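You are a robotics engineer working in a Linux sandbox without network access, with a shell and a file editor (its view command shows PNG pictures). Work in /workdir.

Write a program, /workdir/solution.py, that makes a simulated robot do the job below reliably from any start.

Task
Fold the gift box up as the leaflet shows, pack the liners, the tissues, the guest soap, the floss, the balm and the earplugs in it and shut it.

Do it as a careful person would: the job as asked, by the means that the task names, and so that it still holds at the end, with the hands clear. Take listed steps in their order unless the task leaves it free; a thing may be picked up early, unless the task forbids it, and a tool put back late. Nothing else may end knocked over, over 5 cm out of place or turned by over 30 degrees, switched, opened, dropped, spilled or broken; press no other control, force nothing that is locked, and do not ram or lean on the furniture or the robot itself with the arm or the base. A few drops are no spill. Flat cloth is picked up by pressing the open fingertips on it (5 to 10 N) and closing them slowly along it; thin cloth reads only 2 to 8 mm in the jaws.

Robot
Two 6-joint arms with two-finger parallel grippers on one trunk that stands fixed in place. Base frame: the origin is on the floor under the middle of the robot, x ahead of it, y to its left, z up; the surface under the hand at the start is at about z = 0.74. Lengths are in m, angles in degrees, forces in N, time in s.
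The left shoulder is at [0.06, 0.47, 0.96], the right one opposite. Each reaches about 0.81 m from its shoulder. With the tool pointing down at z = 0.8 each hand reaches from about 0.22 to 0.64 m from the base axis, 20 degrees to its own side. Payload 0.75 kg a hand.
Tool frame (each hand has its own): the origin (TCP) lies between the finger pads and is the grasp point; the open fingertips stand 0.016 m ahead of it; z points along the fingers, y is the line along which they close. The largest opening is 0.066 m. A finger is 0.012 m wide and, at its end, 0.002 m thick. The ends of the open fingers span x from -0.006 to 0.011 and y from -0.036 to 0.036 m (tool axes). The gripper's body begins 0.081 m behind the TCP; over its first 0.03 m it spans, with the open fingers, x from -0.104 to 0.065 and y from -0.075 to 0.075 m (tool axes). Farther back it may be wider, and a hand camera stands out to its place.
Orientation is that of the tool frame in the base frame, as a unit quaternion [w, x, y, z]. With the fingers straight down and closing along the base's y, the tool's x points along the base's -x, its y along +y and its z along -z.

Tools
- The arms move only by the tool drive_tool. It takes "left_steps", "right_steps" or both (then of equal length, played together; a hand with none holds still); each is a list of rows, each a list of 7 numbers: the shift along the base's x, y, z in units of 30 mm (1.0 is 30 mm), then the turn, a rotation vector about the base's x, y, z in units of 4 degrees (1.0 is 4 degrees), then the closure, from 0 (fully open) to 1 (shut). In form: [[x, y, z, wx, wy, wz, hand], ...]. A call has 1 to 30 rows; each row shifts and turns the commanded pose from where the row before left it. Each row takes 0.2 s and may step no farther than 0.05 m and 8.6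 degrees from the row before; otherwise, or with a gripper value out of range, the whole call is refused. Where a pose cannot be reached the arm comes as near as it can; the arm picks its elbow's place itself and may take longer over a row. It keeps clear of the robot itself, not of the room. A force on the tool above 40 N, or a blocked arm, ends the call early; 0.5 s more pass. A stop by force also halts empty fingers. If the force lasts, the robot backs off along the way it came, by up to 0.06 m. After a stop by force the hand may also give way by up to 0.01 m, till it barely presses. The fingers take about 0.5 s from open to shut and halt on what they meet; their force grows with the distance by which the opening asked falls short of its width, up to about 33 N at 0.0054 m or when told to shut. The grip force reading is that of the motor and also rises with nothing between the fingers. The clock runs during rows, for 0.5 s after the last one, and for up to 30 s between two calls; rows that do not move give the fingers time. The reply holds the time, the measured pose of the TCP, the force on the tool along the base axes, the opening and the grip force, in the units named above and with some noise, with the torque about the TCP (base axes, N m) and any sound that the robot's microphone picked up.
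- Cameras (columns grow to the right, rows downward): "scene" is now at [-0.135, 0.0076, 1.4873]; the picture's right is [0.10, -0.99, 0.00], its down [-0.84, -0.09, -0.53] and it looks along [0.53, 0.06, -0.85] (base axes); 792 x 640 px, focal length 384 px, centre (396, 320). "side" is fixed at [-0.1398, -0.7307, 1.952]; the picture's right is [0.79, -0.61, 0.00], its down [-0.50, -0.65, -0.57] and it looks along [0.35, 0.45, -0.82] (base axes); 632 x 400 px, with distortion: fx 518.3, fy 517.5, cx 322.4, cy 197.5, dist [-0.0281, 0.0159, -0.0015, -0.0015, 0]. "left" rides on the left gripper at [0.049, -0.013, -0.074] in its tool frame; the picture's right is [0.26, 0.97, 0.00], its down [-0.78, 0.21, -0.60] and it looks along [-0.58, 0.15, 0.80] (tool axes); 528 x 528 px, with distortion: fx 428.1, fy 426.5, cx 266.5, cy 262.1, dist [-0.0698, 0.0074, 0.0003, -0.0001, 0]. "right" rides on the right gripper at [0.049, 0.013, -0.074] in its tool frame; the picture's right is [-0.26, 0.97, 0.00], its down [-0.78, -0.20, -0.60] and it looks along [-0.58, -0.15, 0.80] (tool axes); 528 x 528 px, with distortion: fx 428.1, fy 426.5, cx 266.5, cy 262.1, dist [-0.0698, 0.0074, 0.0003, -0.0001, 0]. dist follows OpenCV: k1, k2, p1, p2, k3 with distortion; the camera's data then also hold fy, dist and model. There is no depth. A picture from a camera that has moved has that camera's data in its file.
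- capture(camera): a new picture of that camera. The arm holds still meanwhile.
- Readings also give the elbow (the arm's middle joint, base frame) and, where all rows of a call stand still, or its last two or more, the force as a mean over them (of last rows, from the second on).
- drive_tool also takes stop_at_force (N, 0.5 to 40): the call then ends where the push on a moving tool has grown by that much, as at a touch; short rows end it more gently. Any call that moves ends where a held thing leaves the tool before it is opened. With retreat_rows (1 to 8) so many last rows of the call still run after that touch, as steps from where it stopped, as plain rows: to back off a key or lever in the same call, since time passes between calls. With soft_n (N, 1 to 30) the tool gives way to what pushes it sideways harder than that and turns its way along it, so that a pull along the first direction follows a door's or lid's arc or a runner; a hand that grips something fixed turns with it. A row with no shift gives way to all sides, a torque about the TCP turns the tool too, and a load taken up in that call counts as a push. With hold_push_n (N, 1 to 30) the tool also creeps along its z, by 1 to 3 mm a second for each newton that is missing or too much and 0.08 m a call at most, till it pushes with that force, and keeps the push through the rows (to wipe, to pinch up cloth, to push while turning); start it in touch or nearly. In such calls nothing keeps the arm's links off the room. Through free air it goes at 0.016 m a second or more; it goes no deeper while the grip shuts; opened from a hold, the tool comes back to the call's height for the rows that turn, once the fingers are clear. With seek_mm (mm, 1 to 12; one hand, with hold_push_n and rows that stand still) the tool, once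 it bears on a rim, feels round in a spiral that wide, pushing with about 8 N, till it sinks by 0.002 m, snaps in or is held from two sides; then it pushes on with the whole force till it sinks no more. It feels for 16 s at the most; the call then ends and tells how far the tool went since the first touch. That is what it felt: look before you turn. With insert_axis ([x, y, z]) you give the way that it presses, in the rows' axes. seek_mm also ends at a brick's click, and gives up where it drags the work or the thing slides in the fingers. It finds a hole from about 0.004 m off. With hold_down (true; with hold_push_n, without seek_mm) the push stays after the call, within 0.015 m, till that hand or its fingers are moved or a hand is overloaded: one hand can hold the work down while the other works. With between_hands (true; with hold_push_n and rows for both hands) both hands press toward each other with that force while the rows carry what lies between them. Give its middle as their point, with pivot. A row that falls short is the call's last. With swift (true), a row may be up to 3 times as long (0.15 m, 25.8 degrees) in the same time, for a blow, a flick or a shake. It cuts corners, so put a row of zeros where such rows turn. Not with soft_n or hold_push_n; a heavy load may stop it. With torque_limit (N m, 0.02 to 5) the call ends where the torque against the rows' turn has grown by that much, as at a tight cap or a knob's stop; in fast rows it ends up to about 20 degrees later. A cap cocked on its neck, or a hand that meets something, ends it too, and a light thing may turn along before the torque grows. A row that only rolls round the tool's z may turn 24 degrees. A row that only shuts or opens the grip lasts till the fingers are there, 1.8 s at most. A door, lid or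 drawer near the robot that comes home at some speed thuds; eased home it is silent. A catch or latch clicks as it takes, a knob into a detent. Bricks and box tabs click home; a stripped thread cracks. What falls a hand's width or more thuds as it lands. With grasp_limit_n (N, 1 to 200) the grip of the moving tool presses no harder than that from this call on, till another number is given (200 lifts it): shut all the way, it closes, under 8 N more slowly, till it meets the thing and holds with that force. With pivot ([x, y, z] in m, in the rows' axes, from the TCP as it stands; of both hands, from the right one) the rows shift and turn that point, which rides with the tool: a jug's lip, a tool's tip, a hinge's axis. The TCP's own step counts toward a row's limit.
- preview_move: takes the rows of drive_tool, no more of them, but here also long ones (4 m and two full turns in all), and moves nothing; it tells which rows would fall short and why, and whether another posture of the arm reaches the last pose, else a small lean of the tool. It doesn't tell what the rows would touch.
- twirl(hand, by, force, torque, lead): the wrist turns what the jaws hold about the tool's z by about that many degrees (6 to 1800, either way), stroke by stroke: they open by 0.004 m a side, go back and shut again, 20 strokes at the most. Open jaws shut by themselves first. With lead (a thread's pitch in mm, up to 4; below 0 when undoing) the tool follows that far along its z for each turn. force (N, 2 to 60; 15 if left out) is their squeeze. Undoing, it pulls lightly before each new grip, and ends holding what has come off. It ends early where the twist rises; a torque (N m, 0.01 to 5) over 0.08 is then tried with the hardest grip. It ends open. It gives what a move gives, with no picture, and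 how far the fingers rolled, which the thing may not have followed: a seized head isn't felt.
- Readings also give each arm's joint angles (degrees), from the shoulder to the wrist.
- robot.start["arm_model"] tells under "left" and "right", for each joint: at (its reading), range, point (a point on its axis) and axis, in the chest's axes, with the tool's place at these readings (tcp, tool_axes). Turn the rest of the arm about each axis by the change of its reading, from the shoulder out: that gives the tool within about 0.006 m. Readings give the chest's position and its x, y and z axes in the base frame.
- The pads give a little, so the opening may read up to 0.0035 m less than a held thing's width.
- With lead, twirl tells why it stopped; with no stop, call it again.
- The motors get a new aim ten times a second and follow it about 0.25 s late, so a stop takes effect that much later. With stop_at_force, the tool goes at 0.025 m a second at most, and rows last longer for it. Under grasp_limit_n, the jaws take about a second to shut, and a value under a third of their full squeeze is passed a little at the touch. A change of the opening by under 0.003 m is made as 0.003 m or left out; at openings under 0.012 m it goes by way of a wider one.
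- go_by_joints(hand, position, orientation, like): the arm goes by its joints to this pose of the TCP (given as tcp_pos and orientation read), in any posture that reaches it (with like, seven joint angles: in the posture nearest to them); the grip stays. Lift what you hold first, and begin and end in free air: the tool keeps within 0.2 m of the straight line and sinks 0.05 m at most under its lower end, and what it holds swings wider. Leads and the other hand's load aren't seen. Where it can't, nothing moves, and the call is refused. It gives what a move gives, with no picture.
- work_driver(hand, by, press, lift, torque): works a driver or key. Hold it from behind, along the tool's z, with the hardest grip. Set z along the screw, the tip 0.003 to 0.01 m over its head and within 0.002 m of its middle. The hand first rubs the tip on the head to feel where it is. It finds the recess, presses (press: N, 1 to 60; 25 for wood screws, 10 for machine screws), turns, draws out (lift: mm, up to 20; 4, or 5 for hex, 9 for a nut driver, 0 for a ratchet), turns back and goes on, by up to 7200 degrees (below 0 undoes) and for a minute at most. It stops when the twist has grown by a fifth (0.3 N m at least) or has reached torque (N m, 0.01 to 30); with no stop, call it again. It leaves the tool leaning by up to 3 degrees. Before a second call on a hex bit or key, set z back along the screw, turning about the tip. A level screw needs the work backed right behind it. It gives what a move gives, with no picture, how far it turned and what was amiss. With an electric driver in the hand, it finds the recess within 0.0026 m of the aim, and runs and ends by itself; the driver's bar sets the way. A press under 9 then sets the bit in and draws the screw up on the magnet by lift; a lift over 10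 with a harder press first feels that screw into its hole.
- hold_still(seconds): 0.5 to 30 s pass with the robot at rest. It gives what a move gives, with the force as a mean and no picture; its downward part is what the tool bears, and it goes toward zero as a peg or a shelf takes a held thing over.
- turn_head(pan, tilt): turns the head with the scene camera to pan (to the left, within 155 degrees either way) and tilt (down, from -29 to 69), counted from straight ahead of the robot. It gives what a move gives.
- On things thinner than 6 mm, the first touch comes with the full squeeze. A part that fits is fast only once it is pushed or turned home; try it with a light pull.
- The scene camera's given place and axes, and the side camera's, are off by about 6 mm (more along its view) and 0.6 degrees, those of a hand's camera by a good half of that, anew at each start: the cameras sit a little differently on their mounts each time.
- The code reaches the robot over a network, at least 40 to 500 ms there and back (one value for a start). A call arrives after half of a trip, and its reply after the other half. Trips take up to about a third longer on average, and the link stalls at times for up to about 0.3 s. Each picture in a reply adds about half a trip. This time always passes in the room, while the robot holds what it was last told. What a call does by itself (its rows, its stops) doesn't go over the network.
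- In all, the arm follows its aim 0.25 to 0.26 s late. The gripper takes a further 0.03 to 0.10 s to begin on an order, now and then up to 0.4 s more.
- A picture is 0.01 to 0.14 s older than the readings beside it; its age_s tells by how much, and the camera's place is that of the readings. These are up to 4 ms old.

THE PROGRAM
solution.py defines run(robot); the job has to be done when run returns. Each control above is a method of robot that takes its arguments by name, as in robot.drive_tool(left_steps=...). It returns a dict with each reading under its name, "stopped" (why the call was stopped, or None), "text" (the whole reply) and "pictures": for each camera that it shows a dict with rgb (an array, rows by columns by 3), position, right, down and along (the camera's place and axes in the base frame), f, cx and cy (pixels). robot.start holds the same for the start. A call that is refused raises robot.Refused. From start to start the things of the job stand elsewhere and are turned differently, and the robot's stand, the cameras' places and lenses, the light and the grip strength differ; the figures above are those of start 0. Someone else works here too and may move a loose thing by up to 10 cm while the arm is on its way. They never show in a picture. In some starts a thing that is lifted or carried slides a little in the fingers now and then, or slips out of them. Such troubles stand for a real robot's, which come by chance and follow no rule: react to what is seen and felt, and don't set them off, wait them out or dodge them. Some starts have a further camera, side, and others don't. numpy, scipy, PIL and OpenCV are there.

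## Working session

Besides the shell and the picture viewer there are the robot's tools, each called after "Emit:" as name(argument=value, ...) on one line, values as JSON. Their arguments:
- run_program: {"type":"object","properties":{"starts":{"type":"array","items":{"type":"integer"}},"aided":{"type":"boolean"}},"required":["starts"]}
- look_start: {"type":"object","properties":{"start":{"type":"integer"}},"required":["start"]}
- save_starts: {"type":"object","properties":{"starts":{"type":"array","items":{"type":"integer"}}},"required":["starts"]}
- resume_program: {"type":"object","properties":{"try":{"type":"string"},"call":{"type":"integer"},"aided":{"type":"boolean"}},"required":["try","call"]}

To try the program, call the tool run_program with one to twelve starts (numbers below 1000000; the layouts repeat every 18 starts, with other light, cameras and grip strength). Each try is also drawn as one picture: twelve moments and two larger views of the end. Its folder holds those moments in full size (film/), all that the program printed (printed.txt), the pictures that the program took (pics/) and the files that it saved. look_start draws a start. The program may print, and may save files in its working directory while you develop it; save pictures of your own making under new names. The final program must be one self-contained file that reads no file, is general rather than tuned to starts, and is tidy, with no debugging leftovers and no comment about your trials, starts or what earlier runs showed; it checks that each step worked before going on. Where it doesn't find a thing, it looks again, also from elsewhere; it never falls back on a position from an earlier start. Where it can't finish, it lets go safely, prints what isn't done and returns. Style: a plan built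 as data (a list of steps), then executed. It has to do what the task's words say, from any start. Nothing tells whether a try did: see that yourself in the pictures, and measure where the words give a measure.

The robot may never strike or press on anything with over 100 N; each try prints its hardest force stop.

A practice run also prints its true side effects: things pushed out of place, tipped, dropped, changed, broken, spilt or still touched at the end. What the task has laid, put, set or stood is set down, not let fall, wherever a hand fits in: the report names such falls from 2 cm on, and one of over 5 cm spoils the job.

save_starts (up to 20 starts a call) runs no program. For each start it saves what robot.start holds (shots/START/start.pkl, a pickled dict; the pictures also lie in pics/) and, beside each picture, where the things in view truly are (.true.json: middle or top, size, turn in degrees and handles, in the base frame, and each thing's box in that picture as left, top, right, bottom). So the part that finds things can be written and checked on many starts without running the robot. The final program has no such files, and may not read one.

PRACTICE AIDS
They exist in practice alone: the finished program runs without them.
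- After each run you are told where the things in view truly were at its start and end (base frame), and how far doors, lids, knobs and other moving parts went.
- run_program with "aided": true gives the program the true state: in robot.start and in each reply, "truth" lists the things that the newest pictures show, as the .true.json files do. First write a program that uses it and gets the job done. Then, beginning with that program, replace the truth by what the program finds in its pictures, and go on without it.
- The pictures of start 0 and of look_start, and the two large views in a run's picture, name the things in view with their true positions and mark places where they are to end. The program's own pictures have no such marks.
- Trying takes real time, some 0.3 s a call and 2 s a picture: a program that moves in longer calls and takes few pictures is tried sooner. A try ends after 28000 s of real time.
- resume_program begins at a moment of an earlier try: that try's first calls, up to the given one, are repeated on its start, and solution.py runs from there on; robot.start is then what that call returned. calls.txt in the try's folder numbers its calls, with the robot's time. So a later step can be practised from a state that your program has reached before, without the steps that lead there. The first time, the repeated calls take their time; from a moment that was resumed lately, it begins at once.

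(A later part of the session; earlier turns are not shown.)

```bash
cd /workdir; cat src/f_ways.py src/g_goods.py
```

```text
# ------------------------------------------------------- the ways of the hands
# A way is a list of aims. Card springs back, so each crease is bent well past where it is to stay.

SIDE_WIDTH = 50.5 * MM
SIGN = {1: '+', -1: '-'}


def through(at, keys, counts):
    """The aims along straight stretches between rows of key values, so many to each stretch."""
    keys = np.array(keys, float)
    return [at(*(a + k / count * (b - a))) for a, b, count in zip(keys, keys[1:], counts) for k in range(1, count + 1)]


def pry_ways(box, s, peak=48, push=9):
    """The ways to press a finger's pad against a flat side's edge, and to flick the side up by it."""
    crease = Crease(box, 'side' + SIGN[s])

    def at(angle, beyond=0.0, radial=0.0, down=0.0):
        force = -radial * crease.radial(angle) + min(angle / 10, 2.5) * crease.tangent(angle) - down * UP
        R = hand_axes(box.pose.R[:, 0], crease.out * (3 - 0.2 * angle))
        return fingertip_at(crease.outside(angle, SIDE_WIDTH + beyond), R, s, 0.055, force)

    start, last = at(0, 7 * MM), at(20, 10 * MM)
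    touch = [start.shifted(UP * 0.03), (start.shifted(UP * 0.01), 0.02), (at(0, 7 * MM, down=4), 0.004), (at(0, 0, 3, 4), 0.003), at(0, 0, push, 4)]
    flick = ([at(0, 0, push, 4)] * 2 + [at(angle, 0, push) for angle in span(0, peak, 8)]
             + [at(peak, 0, push), at(peak - 8, 0, push), at(peak - 16, 0, 5), at(peak - 22, 0, 1), last, last.shifted(UP * 0.04)])
    return touch, flick


def side_way(box, s, peak=147):
    """Takes a side by its raised edge and bends it over as far as it goes."""
    name = 'side' + SIGN[s]
    crease, first = Crease(box, name, -0.01), box.folds[name]

    def at(angle, share=1.0):
        R = hand_axes(box.pose.R[:, 0], crease.out * np.interp(angle, [40, 90], [2, 12]))
        if angle < 80:
            point = crease.outside(angle, SIDE_WIDTH) - 11 * MM * UP
            point[2] = max(point[2], TABLE + MM)
        else:
            point = crease.outside(angle, SIDE_WIDTH - 10 * MM)
        force = np.interp(angle, [0, 90], [2, 4.5]) * crease.tangent(angle) - np.interp(angle, [30, 70], [4, 0]) * crease.radial(angle)
        return fingertip_at(point, R, s, np.interp(angle, [70, 125], [0.055, 0.02]), force * share)

    start, last = at(first, 0).shifted(crease.out * 0.012), at(70, 0)
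    return ([start.shifted(UP * 0.04), (start, 0.01), (at(first), 0.004)] + [at(angle) for angle in span(first, peak, 7)]
            + [at(peak, share=4)] * 12 + [at(peak)] + [at(angle, 0) for angle in span(peak, 70, 9)] + [last.shifted(UP * 0.05)])


def ear_way(box, arm, end, s, peak=135):
    """Takes an ear's far end between the fingers, low down, and turns it past square."""
    name = end + ' ear' + SIGN[s]
    crease, first = Crease(box, name, s * 0.111), box.folds[name]
    sense = np.sign(crease.axis @ UP)

    def at(angle, limits, back=0.0, force=0.0):
        skew = np.clip(angle - np.interp(angle, [60, 140], [0, 22]), *limits) - angle
        R = hand_axes(-sense * crease.tangent(angle + skew) * [1, 1, 0])
        point = crease.outside(angle, 0.046) - (back + abs(np.sin(np.radians(skew))) * TIP_WIDTH / 2) * crease.tangent(angle)
        return fingertip_at(point, R, sense, 0.013 + 2 * back + 0.0002 * max(skew, 0), force * crease.tangent(angle))

    for limits in [limits for cut in range(0, 55, 3) for limits in ((cut - 3, 180), (-10, 125 - cut))]:
        if arm.follows([at(first, limits, 9 * MM)] + [at(angle, limits) for angle in span(first, peak, 10)]):
            break
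    else:
        raise Trouble('an ear is out of reach')
    start, last = at(first, limits, 9 * MM), at(65, limits, 9 * MM)
    return ([start.shifted(crease.axis * sense * 0.045), (start, 0.012)]
            + [at(angle, limits, force=np.interp(angle, [0, 140], [0.5, 2])) for angle in span(first, peak, 8)] + [at(peak, limits, force=2)]
            + [at(angle, limits) for angle in span(peak, 85, 14)] + [last, last.shifted(UP * 0.055)])


def squeeze_way(box, end, s, first=50):
    """Sweeps a folded ear on with one finger and squeezes it flat against its side."""
    outboard = s * box.pose.R[:, 0]
    R = hand_axes(box.pose.R[:, 0] * (1 if end == 'front' else -1))

    def at(angle, back=0.0, force=0.0):
        crease = Crease(box.changed({'side' + SIGN[s]: np.interp(angle, [70, 150], [84, 95])}), end + ' ear' + SIGN[s], s * 0.131)
        ahead = crease.tangent(angle)
        pad = crease.outside(angle, 0.039) - ahead * (back + np.abs(ahead @ R) @ [9 * MM, 4 * MM, 0]) + outboard * 4 * MM
        gap = (crease.origin - pad) @ outboard + np.interp(angle, [105, 135], [22, 3]) * MM
        return fingertip_at(pad, R, -np.sign(R[:, 1] @ outboard), max(gap, 0.013), force * ahead * abs(ahead @ R[:, 0]))

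    start, last = at(first, 5 * MM), at(85, 5 * MM)
    return ([start.shifted(UP * 0.035), (start, 0.012)] + [at(angle, force=3) for angle in span(first, 165, 9)]
            + [at(175).opened(0)] * 7 + [at(angle) for angle in span(160, 95, 13)] + [last, last.shifted(UP * 0.05)])


def side_grip(box, arm, s, along, lean):
    """The aim, with open fingers, at which they would close on an upright side; the wrist leans toward the front."""
    frame = box.changed({'side' + SIGN[s]: 89}).frames()['side' + SIGN[s]]
    R = hand_axes(box.pose.R[:, 0] * -arm.side, box.pose.R[:, 1] * lean)
    return fingertip_at(frame([s * 0.126, along, CARD / 2]), R, gap=0.04)


def tilt_ways(box, arm, peak=64):
    """Takes a side by its top and tips the floor up about the crease of the front wall, which the other hand keeps flat.
    The first way ends where the crease is slack again, the second lays the box down."""
    crease, grip = Crease(box, 'front'), side_grip(box, arm, 1, -0.01, -45)

    def at(angle, force=0.0):
        return Aim(about(crease.origin, crease.axis, -angle) @ grip.pose, 0.0, force * (turn(crease.axis, -angle) @ UP))

    return ([grip.shifted(UP * 0.05), (grip, 0.015)] + [at(0)] * 4 + [at(angle, min(angle / 10, 2)) for angle in span(0, peak, 5)]
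            + [at(peak, 2)] * 9 + [at(angle) for angle in span(peak, peak / 2, 6)],
            [at(angle) for angle in span(peak / 2, 0, 5)] + [grip] * 3 + [grip.shifted(UP * 0.07)])


def curl_way(box):
    """With one fingertip on the front wall and the other finger under the inner wall's edge, rolls the wall top far over."""
    front, rim = box.folds['front'], box.folds['rim'] + box.folds['inner']
    forward = box.pose.R[:, 1]

    def at(front, rim, slope, wider, raised, force):
        frames = box.changed({'front': front, 'rim': rim, 'inner': 0}).frames()
        point = frames['front']([-0.01, 0.117, CARD + raised * MM])
        R = hand_axes(forward, forward * (90 - slope))
        gap = (frames['inner']([0, 0.1823, 0]) - point) @ R[:, 1] + wider * MM
        return fingertip_at(point, R, -1, min(gap, OPENING), -UP * force)

    slope = max(63, front + rim + 25)
    keys = [[front, rim, slope, 12, 6, 0], [front, rim, slope, 0, 0, 3], [front - 8, 85, 134, 0, 0, 7], [15, 131, 146, 0, 0, 5]]
    start, last = at(*keys[0]), at(front - 8, 72, 105, 22, 5, 0)
    return ([start.backed(0.07), (start, 0.015)] + through(at, keys, (2, 12, 7)) + [at(*keys[-1])] * 8
            + [at(front - 8, 85, 125, 4, 0, 2), last, last.shifted(UP * 0.07)])


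def lock_way(box):
    """Leans the curled inner wall over with one finger, stands the front wall up with the other, presses the
    inner wall down over the ears, reaches down astride the two walls and squeezes them together."""
    across, forward = box.pose.R[:, 0], box.pose.R[:, 1]

    def at(front, rim, inner, radius, wider, inward, down):
        state = box.changed({'front': front, 'rim': rim, 'inner': inner})
        point = Crease(state, 'inner').outside(inner, radius * MM)
        lean = np.interp(front + rim + inner, [147, 185, 230, 270], [50, 17, 6, 0])
        R = hand_axes(forward, forward * lean - across * np.interp(lean, [0, 25], [23, 8]))
        wall = Crease(state, 'front')
        normal = -wall.tangent(front)
        gap = np.clip((wall.outside(front, 0) - point) @ normal / (R[:, 1] @ normal) + wider * MM, 0, OPENING)
        return fingertip_at(point, R, -1, gap, -inward * forward - down * UP)

    def astride(gap, down):
        return fingertip_at(box.pose([0, 0.079 - gap / 2, CARD + MM]), hand_axes(forward, -across * 23), gap=gap, push=-UP * down)

    keys = [[box.folds['front'], box.folds['rim'], box.folds['inner'], 38, 22, 0, 0], [48, 94, 2, 40, 8, 1, 1], [58, 86, 2, 41, 0, 3, 0],
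            [84, 64, 0, 42, -1, 4, 0], [89, 80, 12, 42, 0, 0, 5], [90, 82, 38, 43, 1, 0, 6], [90, 85, 60, 44, 2, 0, 7]]
    start = at(*keys[0]).shifted(forward * 0.012)
    return ([start.shifted(UP * 0.03), (start, 0.015)] + through(at, keys, (6, 2, 5, 5, 4, 4))
            + [astride(0.036, 7)] * 3 + [astride(gap, 3) for gap in (0.028, 0.02, 0.012)] + [astride(0.011, 2).opened(0)] * 3)


def front_grip(box):
    """The aim, with open fingers, at which they would close on the double wall."""
    return fingertip_at(box.pose([0, 0.072, 0.028]), hand_axes(box.pose.R[:, 1], -box.pose.R[:, 0] * 20), gap=0.032)


def flap_aim(box, gap=0.0, pull=0.0, depth=18):
    """The aim that has the flap's edge straight between the fingers."""
    frame = box.frames()['flap']
    R = np.array([np.cross(frame.R[:, 2], frame.R[:, 1]), frame.R[:, 2], frame.R[:, 1]]).T
    return Aim(Pose(frame([0, -0.3123 + depth * MM, CARD / 2]) - R @ (FINGERTIP * [1, 0, 1]), R), gap, -pull * R[:, 2])


def raise_ways(box, grip, tip=20, peak=101):
    """One hand, at its grip on a side, tips the box forward; the other takes the flap, which has come off the table,
    and swings the back wall up by it. The ways to tip, to take, and of both hands while it swings."""
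    first = box.folds['back'] - 3

    def tipped(angle):
        return about(box.pose([0, HALF_DEPTH, 0]), box.pose.R[:, 0], -angle)

    def at(angle, back, pull=0.0, press=0.0):
        return flap_aim(Box(tipped(angle) @ box.pose, {**box.folds, 'back': back}), pull=pull, depth=22)

    def held(angle, back=0.0, pull=0.0, press=0.0):
        return Aim(tipped(angle) @ grip.pose, 0.0, -UP * press - at(angle, back, pull).push)

    start, last = at(tip - 2, first).opened(OPENING), at(0, 50).opened(0.05)
    keys = [[tip - 2, first, 0, 0], [tip - 2, first, 6, 0], [0, 28, 6, 5], [0, 42, 1, 8], [0, peak, 0, 8], [0, peak, 0, 8], [0, 50, 0, 8]]
    counts = (2, 8, 3, 9, 2, 6)
    return ([(grip, 0.015)] + [held(0)] * 4 + [held(angle) for angle in span(0, tip, 3)],
            [start.backed(0.05), (start, 0.015)] + [start.opened(0)] * 4,
            through(held, keys, counts), through(at, keys, counts) + [last] * 3 + [last.backed(0.05)])


def wing_ways(box, s, slope=35, peak=152):
    """Takes a wing's front corner between the fingers and rolls it over toward the lid."""
    name = 'wing' + SIGN[s]
    first, lid = box.folds[name], box.folds['lid']

    def at(angle, slope=slope, gap=0.0):
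        frame = box.changed({'back': slope - lid, name: angle}).frames()[name]
        along = frame.R @ rot_z(s * np.interp(angle, [50, 135], [0, 21])) @ [0, 1, 0]
        closing = -s * frame.R[:, 2]
        R = np.array([np.cross(closing, along), closing, along]).T
        return Aim(Pose(frame([s * 0.130, -0.241, CARD / 2]) - R @ [FINGERTIP[0], 0, 0.009], R), gap)

    start, last = at(first, box.folds['back'] + lid, 0.05), at(88, gap=0.03)
    return ([start.backed(0.05), (start, 0.015)] + [start.opened(0)] * 4 + [at(angle) for angle in span(first, peak, 6)],
            [at(peak)] * 15, [at(angle) for angle in span(peak, 88, 6)] + [last] * 3 + [last.backed(0.06)])


def flap_ways(box, slope=20, peak=140):
    """Takes the flap between the fingers and swings it over."""
    def at(angle, gap=0.0):
        return flap_aim(box.changed({'back': slope - box.folds['lid'], 'flap': angle}), gap)

    start, last = flap_aim(box, 0.05), at(peak / 2, 0.04)
    return ([start.backed(0.05), (start, 0.015)] + [start.opened(0)] * 4, [at(angle) for angle in span(box.folds['flap'], peak, 6)] + [at(peak)] * 3,
            [at(angle) for angle in span(peak, peak / 2, 6)] + [last] * 3 + [last.backed(0.05)])


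def corner_aim(box, slope, flap, wider, skew=None, push=(0, 0, 0)):
    """The aim that has one fingertip on the lid and the other on the flap, astride the crease between them."""
    back = min(slope, 90)
    frames = box.changed({'back': back, 'lid': slope - back, 'flap': flap}).frames()
    rear, front = frames['lid']([0, -0.2395, 0]), frames['flap']([0, -0.2975, 0])
    across = box.pose.R[:, 0]
    closing = unit(front - rear) if skew is None else turn(across, -skew) @ -frames['lid'].R[:, 1]
    R = turn(closing, -np.interp(slope, [60, 150], [0, 22])) @ np.array([-across, closing, -np.cross(across, closing)]).T
    gap = np.clip(np.linalg.norm(front - rear) + wider * MM, 0, OPENING)
    return Aim(Pose(rear - R @ [FINGERTIP[0], -gap / 2, FINGERTIP[2]], R), gap, push)


def shut_ways(box):
    """Lifts the lid, pinches the flap far in, lowers the lid with the flap behind the front wall, and lets the flap go."""
    first, flap, forward = box.folds['back'] + box.folds['lid'], box.folds['flap'], box.pose.R[:, 1]

    def at(*shape, **options):
        return corner_aim(box, *shape, **options)

    start = at(first - 3, flap, 40, 100 - first)
    lift = ([start.backed(0.05), (start, 0.015)]
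            + [at(slope, flap, 40, np.interp(slope, [first, 78], [100 - first, flap / 2 - 1])) for slope in span(first, 78, 4)])
    pinch = ([at(78, flap, 8), at(78, flap, 0)] + [at(np.interp(angle, [flap, 130], [78, 88]), angle, -2) for angle in span(flap, 130, 8)]
             + [at(slope, 130, -2, push=forward * 2) for slope in span(88, 100, 4)])
    lower = [at(slope, 130, -2, push=forward) for slope in span(100, 170, 4)]
    keys = ((171, 125, -2), (171, 112, 0), (172, 98, 2, 35), (174, 96, 10, 12), (177, 93, 10, -3), (180, 90, 10, -10), (180, 90, 10, -10))
    return lift, pinch, lower, [at(*key, push=-UP * 3) for key in keys]

# ---------------------------------------------------------------- the goods
# A good's frame: origin in the middle of its foot, x along the width by which it is taken, y along its length.

Good = namedtuple('Good', 'size place')
GOODS = {name: Good(np.array(size) * MM, np.array([*place, 3]) * MM) for name, size, place in (
    ('liners', (35, 46, 25), (54, -23)), ('tissues', (35, 46, 25), (0, -23)), ('guest soap', (36, 50, 20), (-54, -23)),
    ('floss', (40, 44, 17), (0, 31)), ('balm', (41, 41, 19), (-55, 30)), ('earplugs', (34, 48, 24), (53, 30)))}
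TRAY_SIZE, TRAY_FLOOR = np.array([170, 250, 12]) * MM, 4 * MM


def block_points(size, pitch=7 * MM):
    """Points all through a block that stands on its origin."""
    return np.stack(np.meshgrid(*[span(-size[i] / 2, size[i] / 2, pitch) for i in (0, 1)], span(0, size[2], pitch)), -1).reshape(-1, 3)


def good_grip(pose, lean, flip, gap):
    """The aim at which the fingers stand low on either side of a good, the wrist leaning along its length."""
    return fingertip_at(pose([0, -0.00012 * lean, 7 * MM]), hand_axes(flip * pose.R[:, 0], pose.R[:, 1] * lean), gap=gap)


def carrying_aims(arm, name, pose, place, obstacles, limit):
    """The grip on a good and the aim that sets it down, within reach and with the most room.
    The hand keeps short of a limit in x, which rises like a leaning board."""
    width, length, _ = GOODS[name].size
    obstacles = cKDTree(obstacles)

    def room(aim):
        if not arm.follows([aim, aim.backed(0.07), aim.shifted(UP * 0.075)]) or arm.slack(aim.pose) < 0.012:
            return -np.inf
        points = hand_points(aim)
        body = points[:len(GRIPPER_POINTS)]
        return min(obstacles.query(body, distance_upper_bound=0.03)[0].min() / 0.018,
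                   obstacles.query(points[len(body):], distance_upper_bound=0.03)[0].min() / 0.008, deck_clearance(points) / 0.015,
                   (limit + 0.57 * (points[:, 2] - TABLE) - points[:, 0]).min() / 0.015 + 1, (body[:, 2].min() - TABLE) / 0.02, 1.0)

    best = (-np.inf, None)
    for flip, lean in itertools.product((1, -1), range(0, 41, 5)):
        takes = [good_grip(pose @ Pose(R=rot_z(about_turn)), lean, flip, width + 0.018) for about_turn in range(0, 360, 20 if name == 'balm' else 180)]
        take = max(takes, key=lambda aim: room(aim) - 0.0005 * abs(arm.joints_for(aim.pose)[5]))
        for tilt in (0, 5, 10, 15):
            tipped = about(place([0, length / 2, 0]), place.R[:, 0], -tilt)
            put = Aim(tipped @ good_grip(place, lean, flip, 0).pose, width + 0.006)
            score = min(room(take), room(put)) - 0.012 * tilt - 0.003 * lean
            if score > best[0]:
                best = (score, (take, put))
    if best[0] < -0.1:
        raise Trouble(f'the {name} cannot be reached')
    return best[1]
```

```bash
cd /workdir; cat src/h_job.py src/i_plan.py
```

```text
# ------------------------------------------------------------------ the job

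CLEAR = TABLE + 0.11        # a TCP this high passes over the walls
BRISK = {'step': 0.042, 'swing': 8.0}
TRIES = 3


class Job:
    """What is known of the things on the table, and the work on them."""

    def __init__(self, robot):
        self.body = Body(robot)
        self.robot, self.left, self.right = robot, self.body.left, self.body.right
        self.box = self.tray = None
        self.scene_error = Pose()       # the scene camera's true pose in its given frame
        self.goods = {}
        self.locked = False

    # ---- looking

    def picture(self, arm=None):
        """A picture of a hand's camera, or else of the scene camera, with the camera's true pose."""
        name = arm.name if arm else 'scene'
        picture = Picture(self.robot.capture(camera=name)['pictures'][name])
        if arm:
            picture.arm, picture.joints = arm, arm.refined(arm.joints, picture.given @ arm.drawn_mount.inverse())
            picture.pose = arm.true_pose(picture.joints) @ arm.mount()
        else:
            picture.pose = picture.given @ self.scene_error
        return picture

    def find_blank(self):
        for pan, tilt in ((-5, 55), (-25, 55), (15, 50)):
            self.body.take(self.robot.turn_head(pan=pan, tilt=tilt))
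            picture = self.picture()
            blank, match = search_blank(picture)
            if match > 0.6:
                return blank, picture
        raise Trouble('the flat box is not to be seen')

    def survey(self):
        """Finds the flat box, and learns from views of it how the arms and the cameras truly stand."""
        arms, views, fingers = [self.right, self.left], [], {}
        parks = {arm: Pose((0.33, 0.42 * arm.side, 1.02), DOWN) for arm in arms}
        for arm in arms:
            self.body.send_to(arm, parks[arm])
        blank = first = self.find_blank()[0]
        for arm in arms:
            own = []
            for aim in itertools.islice(survey_aims(arm, blank, own), 14):
                self.move({arm: [aim] * 3})
                picture = self.picture(arm)
                matches, miss = match_flat(picture, blank, (60, 45, 30, 20, 12, 6, 3, 2)[4 * (len(own) > 1):])
                if miss < 0.4:
                    own.append(picture)
                    views.append((picture, matches))
                    blank = calibrate(arms, views, blank, fingers)
            self.move({arm: [Aim(parks[arm], OPENING)]})
            if len(own) < 5:
                raise Trouble(f'the {arm.name} camera does not make out the box')
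            fingers[arm] = (own[0], match_fingers(arm, own))
        blank = calibrate(arms, views, blank, fingers)
        last, scene = self.find_blank()
        if max(np.divide(first.gap(last), (0.009, 4))) > 1 or match_flat(scene, blank, (9, 6, 3, 2))[1] > 0.5:
            raise Trouble('the box was moved')
        self.scene_error = scene.given.inverse() @ scene.pose
        self.box = Box(blank)
        self.find_tray(scene)

    def view(self):
        """Lifts the hands off and has them look at the box from its front and its back."""
        self.lift(self.left, self.right)
        open_lid = 15 < self.box.folds['back'] < 75
        ways = {}
        for arm, heading in ((self.left, -68), (self.right, 112)):
            target = self.box.pose([0, -0.12, 0.05] if open_lid and arm is self.right else [0, 0.01, 0.02])
            ways[arm] = arm.way_to(viewing_aim(arm, target, heading, 0.36), self.height(arm))
        self.move({arm: way + way[-1:] for arm, way in ways.items()}, **BRISK)

    # ---- moving

    def move(self, ways, **options):
        self.body.move(ways, **options)

    def other(self, arm):
        return self.left if arm is self.right else self.right

    def height(self, arm):
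        """How high a TCP has to be to pass over the box. Only the right hand goes beyond its back wall."""
        points = self.box.raised_points()
        if arm is self.left:
            points = points[points[:, 1] > self.box.pose.p[1] - 0.11]
        return max(CLEAR, points[:, 2].max(initial=0) + 0.045)

    def lift(self, *arms):
        """Takes hands straight up, clear of the box, and makes sure where they are told to be."""
        ways = {}
        for arm in arms:
            aim = arm.aim.pushing((0, 0, 0))
            if aim.pose.p[2] < self.height(arm) - 0.005:
                ways[arm] = [(aim.shifted(UP * 0.01), 0.005), aim.shifted(UP * max(0.011, self.height(arm) - aim.pose.p[2]))]
        if ways:
            self.move(ways)
        for arm in arms:
            if not arm.sure:
                self.body.send_to(arm, arm.forward(arm.joints).shifted(UP * 0.015))

    def aside(self, arm):
        self.move({arm: arm.way_to(Aim(Pose((0.33, self.box.pose.p[1] + 0.44 * arm.side, TABLE + 0.2), DOWN), 0.04), self.height(arm))}, **BRISK)

    def press(self, arm, aim, force, height=CLEAR):
        self.move({arm: arm.way_to(aim, height) + [(aim.shifted(UP * 0.01), 0.02), (aim, 0.004), aim.shifted(-UP * MM).pushing(-UP * force)]}, **BRISK)

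    def hold(self, arm, spots, way, boxes=()):
        """Presses the box down at one of the spots, out of the way that the other hand will go."""
        card = np.vstack([box.raised_points() for box in (self.box, *boxes)])
        self.press(arm, holding_aim(arm, [(self.box.pose([x * MM, y * MM, CARD]), gap * MM) for x, y, gap in spots], way, card), 18)

    def pinch(self, arm, grip, force=0.0):
        """Closes the fingers on a wall and bears down on it."""
        shut = grip.opened(0)
        self.move({arm: arm.way_to(grip, self.height(arm)) + [(grip, 0.015)] + [shut] * 4 + [shut.pushing(-UP * force)]}, grasp_limit_n=200, **BRISK)

    def unpinch(self, arm, gap=0.032):
        aim = arm.aim.pushing((0, 0, 0))
        self.move({arm: [aim] + [aim.opened(gap)] * 3 + [aim.opened(gap).shifted(UP * 0.05)]})

    def against(self, worker, way, **options):
        """Moves one hand while the other, which holds the box, pushes against it."""
        holder = self.other(worker)
        rest = holder.aim.pushing(holder.aim.push * UP)
        counter = [rest.pushing(rest.push - 0.7 * aim_of(leg).push * [1, 1, 0]) for leg in way]
        self.move({worker: way, holder: counter}, **options)

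    def approach(self, arm, way, height=None):
        self.move({arm: arm.way_to(aim_of(way[0]), height or self.height(arm))}, **BRISK)

    def work(self, arm, way, height=CLEAR, **options):
        self.approach(arm, way, height)
        self.against(arm, way, **options)

    def bring(self, x, y):
        """Slides the box over the table to where the next fold is within reach, unless it is there."""
        arm, goal = self.right, on_table(x, y, 0)
        for _ in range(TRIES):
            if max(np.divide(self.box.pose.gap(goal), (0.011, 4))) < 1:
                return
            motion, heading = goal @ self.box.pose.inverse(), unit(goal.p - self.box.pose.p)
            self.aside(self.left)
            if self.locked:
                self.pinch(arm, side_grip(self.box, arm, 1, 0, -10))
                self.move({arm: [Aim(motion @ arm.aim.pose, 0, heading)] * 2}, step=0.012)
                self.unpinch(arm)
            else:
                self.hold(arm, [(0, -20, 60), (0, -45, 50), (0, -55, 35)], [self.left.aim])
                start = arm.aim.pushing(-UP * 11)
                self.move({arm: [start] + [Aim(motion @ start.pose, start.gap, start.push + 3 * heading)] * 2}, step=0.01, swing=3)
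            self.box = Box(goal, self.box.folds)
            self.see()
        if max(np.divide(self.box.pose.gap(goal), (0.025, 8))) > 1:
            raise Trouble('the box does not slide')

    def beside_tray(self, room, nearest):
        """The y of a box that has so much room toward the tray."""
        return min(nearest, self.tray(block_points(TRAY_SIZE, 1))[:, 1].min() - room)

    # ---- folding

    def pry_side(self, s):
        self.bring(0.365 - 0.037 * s, -0.23)
        touch, flick = pry_ways(self.box, s)
        self.hold(self.left, [(-s * 10, 62, 60), (-s * 40, 102, 60)], touch + flick)
        self.work(self.right, touch)
        out = s * self.box.pose.R[:, 0]
        miss = out * (out @ (self.right.pose.p - self.right.aim.pose.p))
        self.against(self.right, [aim.shifted(miss) for aim in flick])
        self.see({'side' + SIGN[s]: (0, 8, 40)})

    def fold_side(self, s):
        self.bring(0.365 - 0.037 * s, -0.23)
        way = side_way(self.box, s)
        self.hold(self.left, [(-s * 40, 102, 60), (-s * 55, 158, 60)], way)
        self.work(self.right, way)
        self.see({'side' + SIGN[s]: (0, 86, 100), 'front ear' + SIGN[s]: (-25, -10, 5), 'back ear' + SIGN[s]: (-25, -10, 5)})

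    def fold_ear(self, end, s):
        self.bring(0.372, -0.225)
        name = end + ' ear' + SIGN[s]
        fold = ear_way(self.box, self.right, end, s) if self.box.folds[name] < 58 else []
        squeeze = squeeze_way(self.box, end, s)
        self.hold(self.left, [(0, 55, 60), (-s * 30, 102, 60)] if end == 'back' else [(-s * 55, 158, 60), (-s * 72, 165, 35)], fold + squeeze)
        if fold:
            self.work(self.right, fold)
        self.work(self.right, squeeze, TABLE + 0.08, grasp_limit_n=15)
        self.see({name: (-20, 86, 125), 'side' + SIGN[s]: (55, 78, 95)})

    def raise_front(self):
        self.bring(0.372, -0.225)
        up, down = tilt_ways(self.box, self.right)
        crease = Crease(self.box, 'front')
        boxes = [Box(about(crease.origin, crease.axis, -angle) @ self.box.pose, {**self.box.folds, 'front': angle}) for angle in (25, 50, 64)]
        self.hold(self.left, [(0, 106, 24)], up, boxes)
        self.work(self.right, up, grasp_limit_n=200)
        self.lift(self.left)
        self.aside(self.left)
        self.move({self.right: down})
        self.see({'front': (0, 28, 45), 'side+': (70, 88, 95)})

    def curl_top(self):
        way = curl_way(self.box)
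        self.aside(self.left)
        self.approach(self.right, way)
        self.move({self.right: way})
        self.see({'front': (5, 20, 45), 'rim': (0, 56, 85)})

    def lock_front(self):
        self.bring(0.33, self.beside_tray(0.113, -0.13))
        left, pose, heard = self.left, self.box.pose, self.body.clicks
        self.press(self.right, fingertip_at(pose([0, -0.045, CARD]), hand_axes(pose.R[:, 0], -pose.R[:, 1] * 28), gap=0.04), 18)
        way = lock_way(self.box)
        self.approach(left, way)
        self.against(left, way[:8])
        self.against(left, way[8:])
        pinch = left.aim.pushing((0, 0, 0))
        self.move({left: [pinch] * 2 + [pinch.opened(0.016)] * 3 + [pinch.opened(0.03), pinch.opened(0.03).shifted(UP * 0.07)]})
        top = fingertip_at(pose([0, 0.072, 0.054]), hand_axes(pose.R[:, 0], pose.R[:, 1] * 20), gap=0.02)
        for force in (8, 16):
            self.press(left, top, force, TABLE + 0.08)
            if self.body.clicks > heard:
                self.locked = True
                break
        self.see({'front': (20, 90, 95), 'rim': (40, 85, 110), 'inner': (0, 95, 115), 'side+': (70, 90, 95), 'side-': (70, 90, 95)})

    def back_grip(self, along=-0.02):
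        self.bring(0.397, self.beside_tray(0.113, -0.13))
        return side_grip(self.box, self.left, -1, along, 30)

    def raise_back(self):
        tip, take, held, swing = raise_ways(self.box, self.back_grip())
        self.move({self.left: self.left.way_to(aim_of(tip[0]), CLEAR) + tip, self.right: self.right.way_to(take[0], CLEAR)}, grasp_limit_n=200)
        self.move({self.right: take})
        self.move({self.left: held, self.right: swing})
        self.unpinch(self.left)
        self.see({'back': (0, 32, 55)})

    def bend(self, ways):
        """One hand holds the box by a side while the other bends a part of the lid."""
        self.approach(self.right, ways[0])
        for way in ways:
            self.move({self.right: way})
        self.unpinch(self.left)

    def fold_wing(self, s):
        self.pinch(self.left, self.back_grip(), 8)
        self.bend(wing_ways(self.box, s))
        self.see({'wing' + SIGN[s]: (0, 86, 105)})

    def fold_flap(self):
        self.pinch(self.left, self.back_grip(0.04), 8)
        self.bend(flap_ways(self.box))
        self.see({'flap': (-20, 73, 95)})

    # ---- packing

    def pack(self, name):
        arm, good = self.left, GOODS[name]
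        self.bring(0.325, self.beside_tray(0.1, -0.11))
        self.aside(self.right)
        self.find_goods()
        others = [pose(block_points(GOODS[other].size)) for other, pose in self.goods.items() if other != name]
        limit = max(0.52, self.tray(block_points(TRAY_SIZE, 1))[:, 0].max() + 0.02)
        take, put = carrying_aims(arm, name, self.goods[name], self.box.pose @ Pose(good.place), np.vstack([self.box.raised_points(), *others]), limit)
        hover = take.backed(0.06).opened(OPENING)
        self.move({arm: arm.way_to(hover, hover.pose.p[2] + 0.02) + [hover] * 2})
        take = Aim(self.moved_since(name) @ take.pose, take.gap)
        shut, put_shut = take.opened(0), put.opened(0)
        self.move({arm: [take.backed(0.05), take.backed(0.035), (take, 0.012), take] + [shut] * 6}, grasp_limit_n=18)
        self.check_grip(name)
        self.move({arm: [(shut.shifted(UP * 0.02), 0.01)] + arm.way_to(put_shut, TABLE + 0.095)})
        self.check_grip(name)
        self.move({arm: [(put_shut.shifted(UP * 0.01), 0.015), (put_shut.pushing(-UP * 2), 0.005), put_shut.pushing(-UP * 2)]})
        self.move({arm: [put] * 4 + [(put.backed(0.03), 0.01), put.backed(0.07)]}, grasp_limit_n=200)
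        self.goods[name] = self.box.pose @ Pose(good.place)
        self.see()

    def check_grip(self, name):
        if not -0.006 < self.left.gap - GOODS[name].size[0] < 0.011:
            raise Trouble(f'the {name} is not in the fingers')

    def shut(self):
        left, right, grip = self.left, self.right, front_grip(self.box)
        self.pinch(left, grip, 6)
        lift, pinch, lower, free = shut_ways(self.box)
        self.approach(right, lift)
        self.move({right: lift})
        self.move({right: pinch})
        forward = self.box.pose.R[:, 1]
        self.move({left: [grip.opened(0)] + [grip] * 3 + [grip.shifted(UP * 0.04 + forward * 0.005), grip.shifted(UP * 0.08 + forward * 0.28)]})
        self.move({right: lower})
        self.move({right: free})
        self.box = self.box.changed({'back': 90, 'lid': 90, 'flap': 90})
        self.see({'back': (25, 90, 95), 'lid': (0, 90, 98), 'flap': (30, 88, 100)})

    def recover(self):
        """After a mishap: lets go, draws the hands back, and looks at everything afresh."""
        if self.box is None:
            return
        for arm in (self.left, self.right):
            self.body.start_afresh(arm)
            if arm.aim.pose.p[2] < self.height(arm):
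                loose = arm.aim.opened(min(arm.gap + 0.02, OPENING))
                self.move({arm: [loose] * 3 + [(loose.backed(0.05), 0.01)]}, grasp_limit_n=200)
        self.see({name: (-20, angle, 125) for name, angle in self.box.folds.items() if name != 'floor'})


# ----------------------------------------------------------------- the plan

Step = namedtuple('Step', 'words action arguments done')


def folded(**ranges):
    return lambda job: all(low <= job.box.folds[name] <= high for name, (low, high) in ranges.items())


def make_plan():
    plan = [Step('find the box and the tray', Job.survey, (), lambda job: job.tray is not None)]
    ends = ((1, 'far'), (-1, 'near'))
    for s, end in ends:
        plan += [Step(f'lift the {end} side off the table', Job.pry_side, (s,), folded(**{'side' + SIGN[s]: (4, 110)})),
                 Step(f'fold the {end} side up', Job.fold_side, (s,), folded(**{'side' + SIGN[s]: (72, 110)}))]
    plan += [Step(f'fold the {end} {wall} ear in', Job.fold_ear, (wall, s), folded(**{f'{wall} ear' + SIGN[s]: (80, 125)}))
             for wall in ('back', 'front') for s, end in ends]
    plan += [Step('bend the front wall up', Job.raise_front, (), folded(front=(17, 100))),
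             Step('fold the wall top over', Job.curl_top, (), folded(rim=(35, 120))),
             Step('press the inner wall down till its tabs click', Job.lock_front, (), lambda job: job.locked),
             Step('bend the back wall up', Job.raise_back, (), folded(back=(20, 100)))]
    plan += [Step(f'fold the {end} wing in', Job.fold_wing, (s,), folded(**{'wing' + SIGN[s]: (81, 110)})) for s, end in ends]
    plan += [Step('fold the flap in', Job.fold_flap, (), folded(flap=(62, 110)))]
    plan += [Step(f'pack the {name}', Job.pack, (name,), lambda job, name=name: job.is_packed(name)) for name in GOODS]
    plan += [Step('shut the lid', Job.shut, (), folded(back=(84, 96), lid=(85, 96)))]
    return plan


def carry_out(job, step):
    """Works at a step till it is seen to be done. Tells whether it is."""
    for _ in range(TRIES):
        if step.done(job):
            return True
        try:
            step.action(job, *step.arguments)
        except (Trouble, job.robot.Refused) as trouble:
            print(f'{step.words}: {trouble}')
            job.recover()
    return step.done(job)
```

```bash
cd /workdir; cat src/x_dev.py; cat off.py; cat lg; cat show.py
```

```text
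# ---- development harness
import pickle, os, time, sys
np.set_printoptions(precision=1, suppress=True, linewidth=200)
_log = None
def log(*a):
    global _log
    _log = _log or open('log.txt', 'w')
    _log.write(' '.join(map(str, a)) + '\n'); _log.flush()

class Counting:
    def __init__(self, robot, n=0):
        self.robot, self.n, self.start, self.Refused, self.truth = robot, n, robot.start, robot.Refused, None
    def __getattr__(self, name):
        def call(**k):
            r = getattr(self.robot, name)(**k); self.n += 1
            if 'truth' in r: self.truth = r['truth']
            odd = [l for l in r.get('text', '').splitlines() if not re.match(r'(clock|left|right|chest|head pan|stops so far)', l)]
            if odd and name != 'capture': log('   #%d %s:' % (self.n, name), ' | '.join(odd)[:300])
            return r
        return call

def unplain(o):
    if isinstance(o, tuple) and len(o) and isinstance(o[0], str) and o[0] == 'Pose': return Pose(o[1], o[2])
    if isinstance(o, tuple) and len(o) and isinstance(o[0], str) and o[0] == 'Box': return Box(unplain(o[1]), o[2])
    if isinstance(o, tuple) and len(o) and isinstance(o[0], str) and o[0] == 'Aim': return Aim(unplain(o[1]), o[2], o[3])
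    if isinstance(o, dict): return {k: unplain(v) for k, v in o.items()}
    return o

SHORT = {'front wall': 'front', 'wall top': 'rim', 'inner wall': 'inner', 'back wall': 'back', 'lid': 'lid', 'lid flap': 'flap'}
for _w, _s in (('left', '+'), ('right', '-')):
    SHORT.update({_w + ' side': 'side' + _s, _w + ' front ear': 'front ear' + _s, _w + ' back ear': 'back ear' + _s, _w + ' lid wing': 'wing' + _s})

def tip(arm, finger=0):
    return arm.pose([FINGERTIP[0], finger * arm.gap / 2, FINGERTIP[2]])

def box_from_truth(T, box):
    folds = {SHORT[n[9:]]: t['now'] for n, t in T.items() if 'now' in t}
    new = box.changed(folds); b = T.get('gift box')
    if b:
        pts = [(SHORT[n[9:]], np.array(t['centre'])) for n, t in T.items() if 'now' in t]
        fr = Box(Pose(), new.folds).frames()
        def mid(n): o = PANELS[n][3]; return fr[n]((o.min(0) + o.max(0)) / 2)
        pts = [(mid(n), c) for n, c in pts if n in ('front', 'back', 'lid', 'flap', 'side+', 'side-', 'rim')] + [(np.zeros(3), np.array(b['centre']))] * 2
        y0 = wrap(b['yaw'] + 180)
        x = least_squares(lambda v: np.r_[np.concatenate([(on_table(*v)(m) - c)[:2] / MM for m, c in pts]), v[2] - y0], [*b['centre'][:2], y0], loss='soft_l1').x
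        new.pose = on_table(*x)
    return new, folds

def good_from_truth(t):
    return Pose((*t['centre'][:2], t['foot_top_z'][0]), rot_z(t['yaw'] - (0 if t['name'] == 'floss' else 90)))

def clearance(a, b):
    A, B = hand_points(a), hand_points(b)
    C = np.vstack([A, B]); C2 = C[(C[:, 1] > -.25) & (C[:, 1] < .05)]
    return round(cKDTree(A).query(B, distance_upper_bound=.1)[0].clip(0, .1).min() / MM), round(deck_clearance(C) / MM), round((.54 + .577 * (C2[:, 2] - TABLE) - C2[:, 0]).min(initial=.1) / MM)

def plain(o):
    if isinstance(o, Pose): return ('Pose', o.p, o.R)
    if isinstance(o, Aim): return ('Aim', plain(o.pose), o.gap, o.push)
    if isinstance(o, Box): return ('Box', plain(o.pose), o.folds)
    if isinstance(o, dict): return {k: plain(v) for k, v in o.items()}
    return o

def show_folds(f): return ' '.join('%s %.0f' % (k.replace('front ear', 'fe').replace('back ear', 'be'), v) for k, v in f.items() if abs(v) > 0.5)

class Watching:
    """Logs clearances, stops and records pictures."""
    check = True
    def move(self, ways, **o):
        if self.check:
            n = max(len(w) for w in ways.values()); cs = []; prev = None
            for i in range(n):
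                g = lambda arm: aim_of(ways[arm][min(i, len(ways[arm]) - 1)]) if arm in ways else arm.aim
                now = (g(self.left), g(self.right)); prev = prev or (self.left.aim, self.right.aim)
                k = int(max(a.pose.gap(b.pose)[0] for a, b in zip(prev, now)) / .05) + 1
                cs.append(np.min([clearance(*[a.toward(b, (m + 1) / k) for a, b in zip(prev, now)]) for m in range(k)], 0)); prev = now
            cs = np.array(cs)
            if cs.min() < 12: log('   CLOSE hands/deck', cs.min(0), 'at', cs.argmin(0), 'of', n, 'in', self.where())
            for arm, w in ways.items():
                bad = [i for i, a in enumerate(w) if not arm.reaches(aim_of(a).pose)]
                if bad: log('   UNREACHABLE', arm.name, bad, 'of', len(w), 'in', self.where())
        self.body.move(ways, **o)
    def where(self):
        import traceback
        return '/'.join(f.name for f in traceback.extract_stack()[-6:-2] if f.name not in ('run', 'carry_out', '<module>', 'dev_run'))

class DevJob(Watching, Job):
    check = False
    offset = Pose()
    def __init__(self, robot):
        Job.__init__(self, Counting(robot)); self.T = {}; self.shots = []
    def picture(self, arm=None):
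        p = Job.picture(self, arm); self.T.update({t['name']: t for t in self.robot.truth or []}); self.shots.append(p); return p
    def record(self, kind, pictures, **more):
        pics = [dict(png=cv2.imencode('.png', p.rgb.astype(np.uint8))[1].tobytes(), pose=plain(p.pose), arm=p.arm and p.arm.name, focal=p.focal, centre=p.centre, dist=p.dist) for p in pictures]
        goods = {n: (self.offset @ good_from_truth(self.T[n])) for n in GOODS if n in self.T}
        pickle.dump(dict(kind=kind, pics=pics, goods=plain(goods), T=dict(self.T), tray=plain(self.tray), hands={a.name: plain(Aim(a.pose, a.gap)) for a in (self.left, self.right)}, **plain(more)), open('see_%03d.pkl' % self.robot.n, 'wb'))
    def survey(self):
        Job.survey(self)
        true, _ = box_from_truth(self.T, self.box); self.offset = self.box.pose @ true.pose.inverse()
        log('surveyed', self.box.pose.p[:2] / MM, round(yaw_of(self.box.pose), 1), 'off', (self.box.pose.p - true.pose.p)[:2] / MM, round(yaw_of(self.offset), 1), '\n  ', self.left.errors, '\n  ', self.right.errors, 'scene', to_vector(self.scene_error.R), self.scene_error.p / MM)
        self.record('survey', self.shots[-1:], true=self.box)
    def find_tray(self, picture=None):
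        t = self.T.get('goods tray') or dict(centre=[.464, .219], yaw=-113)
        self.tray = on_table(*t['centre'][:2], t['yaw'])
    def truth_now(self):
        true, folds = box_from_truth(self.T, self.box); true.pose = self.offset @ true.pose
        return true, folds
    def see(self, expected={}):
        self.lift(self.left, self.right); self.T = {}; self.picture(); near = self.truth_now()[1]; self.T = {}
        self.view(); pictures = [self.picture(), self.picture(self.left), self.picture(self.right)]
        prior = self.box; self.box = self.box.changed(near); self.box, folds = self.truth_now(); fresh = {**near, **folds}
        stale = [n for n in expected if n not in fresh]
        if len(expected) < 8: self.box = self.box.changed({n: expected[n][1] for n in stale})
        self.record('box', pictures, prior=prior, expected=expected, true=self.box, fresh=list(fresh))
        log('  see #%d t%.0f' % (self.robot.n, self.body.reply['clock']), self.box.pose.p[:2] / MM, round(yaw_of(self.box.pose), 1), show_folds(fresh), 'STALE %s' % stale if stale else '',
            'err', *[(a.pose.p - a.aim.pose.p) / MM for a in (self.left, self.right)])
    def find_goods(self):
        arm = self.left; aim = viewing_aim(arm, self.tray.p, -25, 0.36, 15)
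        self.move({arm: arm.way_to(aim, CLEAR) + [aim]})
        self.record('goods', [self.picture(), self.picture(arm)], true=self.box)
        self.goods.update({n: self.offset @ good_from_truth(self.T[n]) for n in GOODS if n in self.T})
    def moved_since(self, name):
        self.record('hover', [self.picture(self.left)], name=name, true=self.box)
        new = self.offset @ good_from_truth(self.T[name]); motion = new @ self.goods[name].inverse()
        if new.gap(self.goods[name])[0] > 0.012: raise Trouble(name + ' was moved')
        self.goods[name] = new
        return motion
    def is_packed(self, name):
        if name not in self.T: return False
        p = self.box.pose.inverse()((self.offset @ good_from_truth(self.T[name])).p)
        if abs(p[0]) < .09 and abs(p[1]) < .06: log('   packed', name, p / MM, 'yaw', round(wrap(yaw_of(good_from_truth(self.T[name])) - yaw_of(self.box.pose), 180)), 'tilt', self.T[name]['tilt']); return True
        return False
    def note(self, tag, cams=(None,)):
        L, R = self.left, self.right; self.T = {}
        for c in cams: self.picture(c)
        b, f = self.truth_now()
        log('    ', tag, '#%d' % self.robot.n, 'L', (L.pose.p - L.aim.pose.p) / MM, L.force, round(L.gap / MM), 'R', (R.pose.p - R.aim.pose.p) / MM, R.force, round(R.gap / MM), '|', b.pose.p[:2] / MM, round(yaw_of(b.pose), 1), show_folds(f))
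    def save(self, name):
        S = dict(n=self.robot.n, arms={k: dict(a.__dict__) for k, a in self.body.arms.items()}, job={k: getattr(self, k) for k in ('box', 'tray', 'scene_error', 'goods', 'locked', 'offset')})
        pickle.dump(plain(S), open('%s.state' % name, 'wb'))

def resume(robot, path, kind=DevJob):
    S = unplain(pickle.load(open('/workdir/runs/' + path + '.state', 'rb')))
    j = kind(robot); j.robot.n = S['n']; j.__dict__.update(S['job'])
    for k, a in j.body.arms.items(): a.__dict__.update(S['arms'][k])
    return j

def dev_run(job, first=0, last=99):
    global print
    print = log
    for i, step in list(enumerate(make_plan()))[first:last]:
        log('== %d %s (#%d)' % (i, step.words, job.robot.n)); job.save('s%02d' % i)
        if not carry_out(job, step): log('GAVE UP'); return
    job.save('s%02d' % (i + 1)); log('END #%d' % job.robot.n)
# offline harness: runs the plan on a robot that does just what it is told
import glob,json
exec(''.join(open(f).read() for f in sorted(glob.glob('/workdir/src/[a-x]_*.py'))))
log=lambda *a: print(*a,flush=True)
def truth(i):
    T={}
    for f in glob.glob(f'/workdir/shots/{i}/pics/*.true.json'):
        for t in json.load(open(f))['things']: T[t['name']]=t
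    return T
class FakeBody(Body):
    def __init__(s):
        s.arms={n:Arm(n) for n in('left','right')}; s.left,s.right=s.arms.values(); s.clicks=0; s.rows=0; s.calls=0
        for a in s.arms.values(): s.send_to(a,Pose((.33,.42*a.side,1.02),DOWN))
    def send_to(s,a,pose): a.joints=a.inverse(pose); a.told=pose; a.sure=True; s.start_afresh(a)
    def play(s,stages,options):
        rows={a:[] for a in stages[0]}; n=0
        for st in stages:
            q0={a:a.joints for a in st}; n+=s.add_rows(rows,st)
            for a in st:
                a.joints=a.joints_for(a.aim.pose); a.gap=max(a.aim.gap,.036)
                if np.abs(a.joints-q0[a]).max()>35: log('   JUMP',a.name,q0[a],a.joints)
        s.rows+=n; s.calls+=(n+29)//30; s.clicks+=1
        return []
class FakeRobot: Refused=KeyError; n=0
class FakeJob(Watching,Job):
    def __init__(s,i):
        s.body=FakeBody(); s.left,s.right=s.body.left,s.body.right; s.robot=FakeRobot(); s.locked=False; s.T=T=truth(i)
        s.box=Box(on_table(*T['gift box']['centre'][:2],T['gift box']['yaw']+180)); t=T.get('goods tray') or dict(centre=[.464,.219],yaw=-113)
        s.tray=on_table(*t['centre'][:2],t['yaw']); s.goods={n:good_from_truth(T[n]) for n in GOODS}
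    def see(s,expected={}): s.box=s.box.changed({k:v[1] for k,v in expected.items()}); s.view()
    def find_goods(s):
        arm=s.left; aim=viewing_aim(arm,s.tray.p,-25,0.36,15); s.move({arm:arm.way_to(aim,CLEAR)+[aim]})
    def moved_since(s,n): return Pose()
    def is_packed(s,n): return s.box.pose.gap(s.goods[n])[0]<.08
    def save(s,n): pass
    def recover(s): pass
if __name__=='__main__':
    for i in map(int,sys.argv[1].split(',')):
        j=FakeJob(i); log('######## layout',i)
        for k,step in list(enumerate(make_plan()))[1:]:
            r=j.body.rows; t=time.time(); j.check=k>=int(sys.argv[2]) if len(sys.argv)>2 else True
            ok=carry_out(j,step)
            if j.check: log('==',k,step.words,'ok' if ok else 'FAILED',j.body.rows-r,'rows %.1fs'%(time.time()-t))
        log('rows',j.body.rows,'calls',j.body.calls,'time',j.body.rows*.2+j.body.calls*.9)
#!/bin/bash
# lg [n newest runs] 
for d in $(ls -d /workdir/runs/* | sort | tail -${1:-1}); do echo "######## $d"; cat $d/log.txt; done
import sys,glob,cv2,numpy as np,os
# show.py pattern cols scale [first last]  -> v/a.png from the newest run (or RUN=...)
d=os.environ.get('RUN') or sorted(glob.glob('/workdir/runs/*'),key=os.path.getmtime)[-1]
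F=sorted(f for p in sys.argv[1].split(',') for f in glob.glob(f'{d}/pics/*{p}*.png') if '/000_' not in f); cols=int(sys.argv[2]); sc=float(sys.argv[3])
if len(sys.argv)>4: F=eval('F['+sys.argv[4]+']') if ':' in sys.argv[4] else [F[int(i)] for i in sys.argv[4].split(',')]
ims=[]
for f in F:
    im=cv2.imread(f)
    if 'left' in f or 'right' in f: im=cv2.rotate(im,cv2.ROTATE_180)
    elif 'scene' in f:
        c=eval(os.environ.get('CROP','(330,130,680,480)')); im=im[c[1]:c[3],c[0]:c[2]]
    im=cv2.resize(im,(int(528*sc),int(528*sc)),interpolation=cv2.INTER_AREA if im.shape[0]>528*sc else cv2.INTER_CUBIC); cv2.putText(im,os.path.basename(f)[:-4],(3,14),0,.5,(0,255,255),1); ims.append(im)
while len(ims)%cols: ims.append(ims[0]*0)
cv2.imwrite('/workdir/v/a.png',np.vstack([np.hstack(ims[i:i+cols]) for i in range(0,len(ims),cols)]))
```

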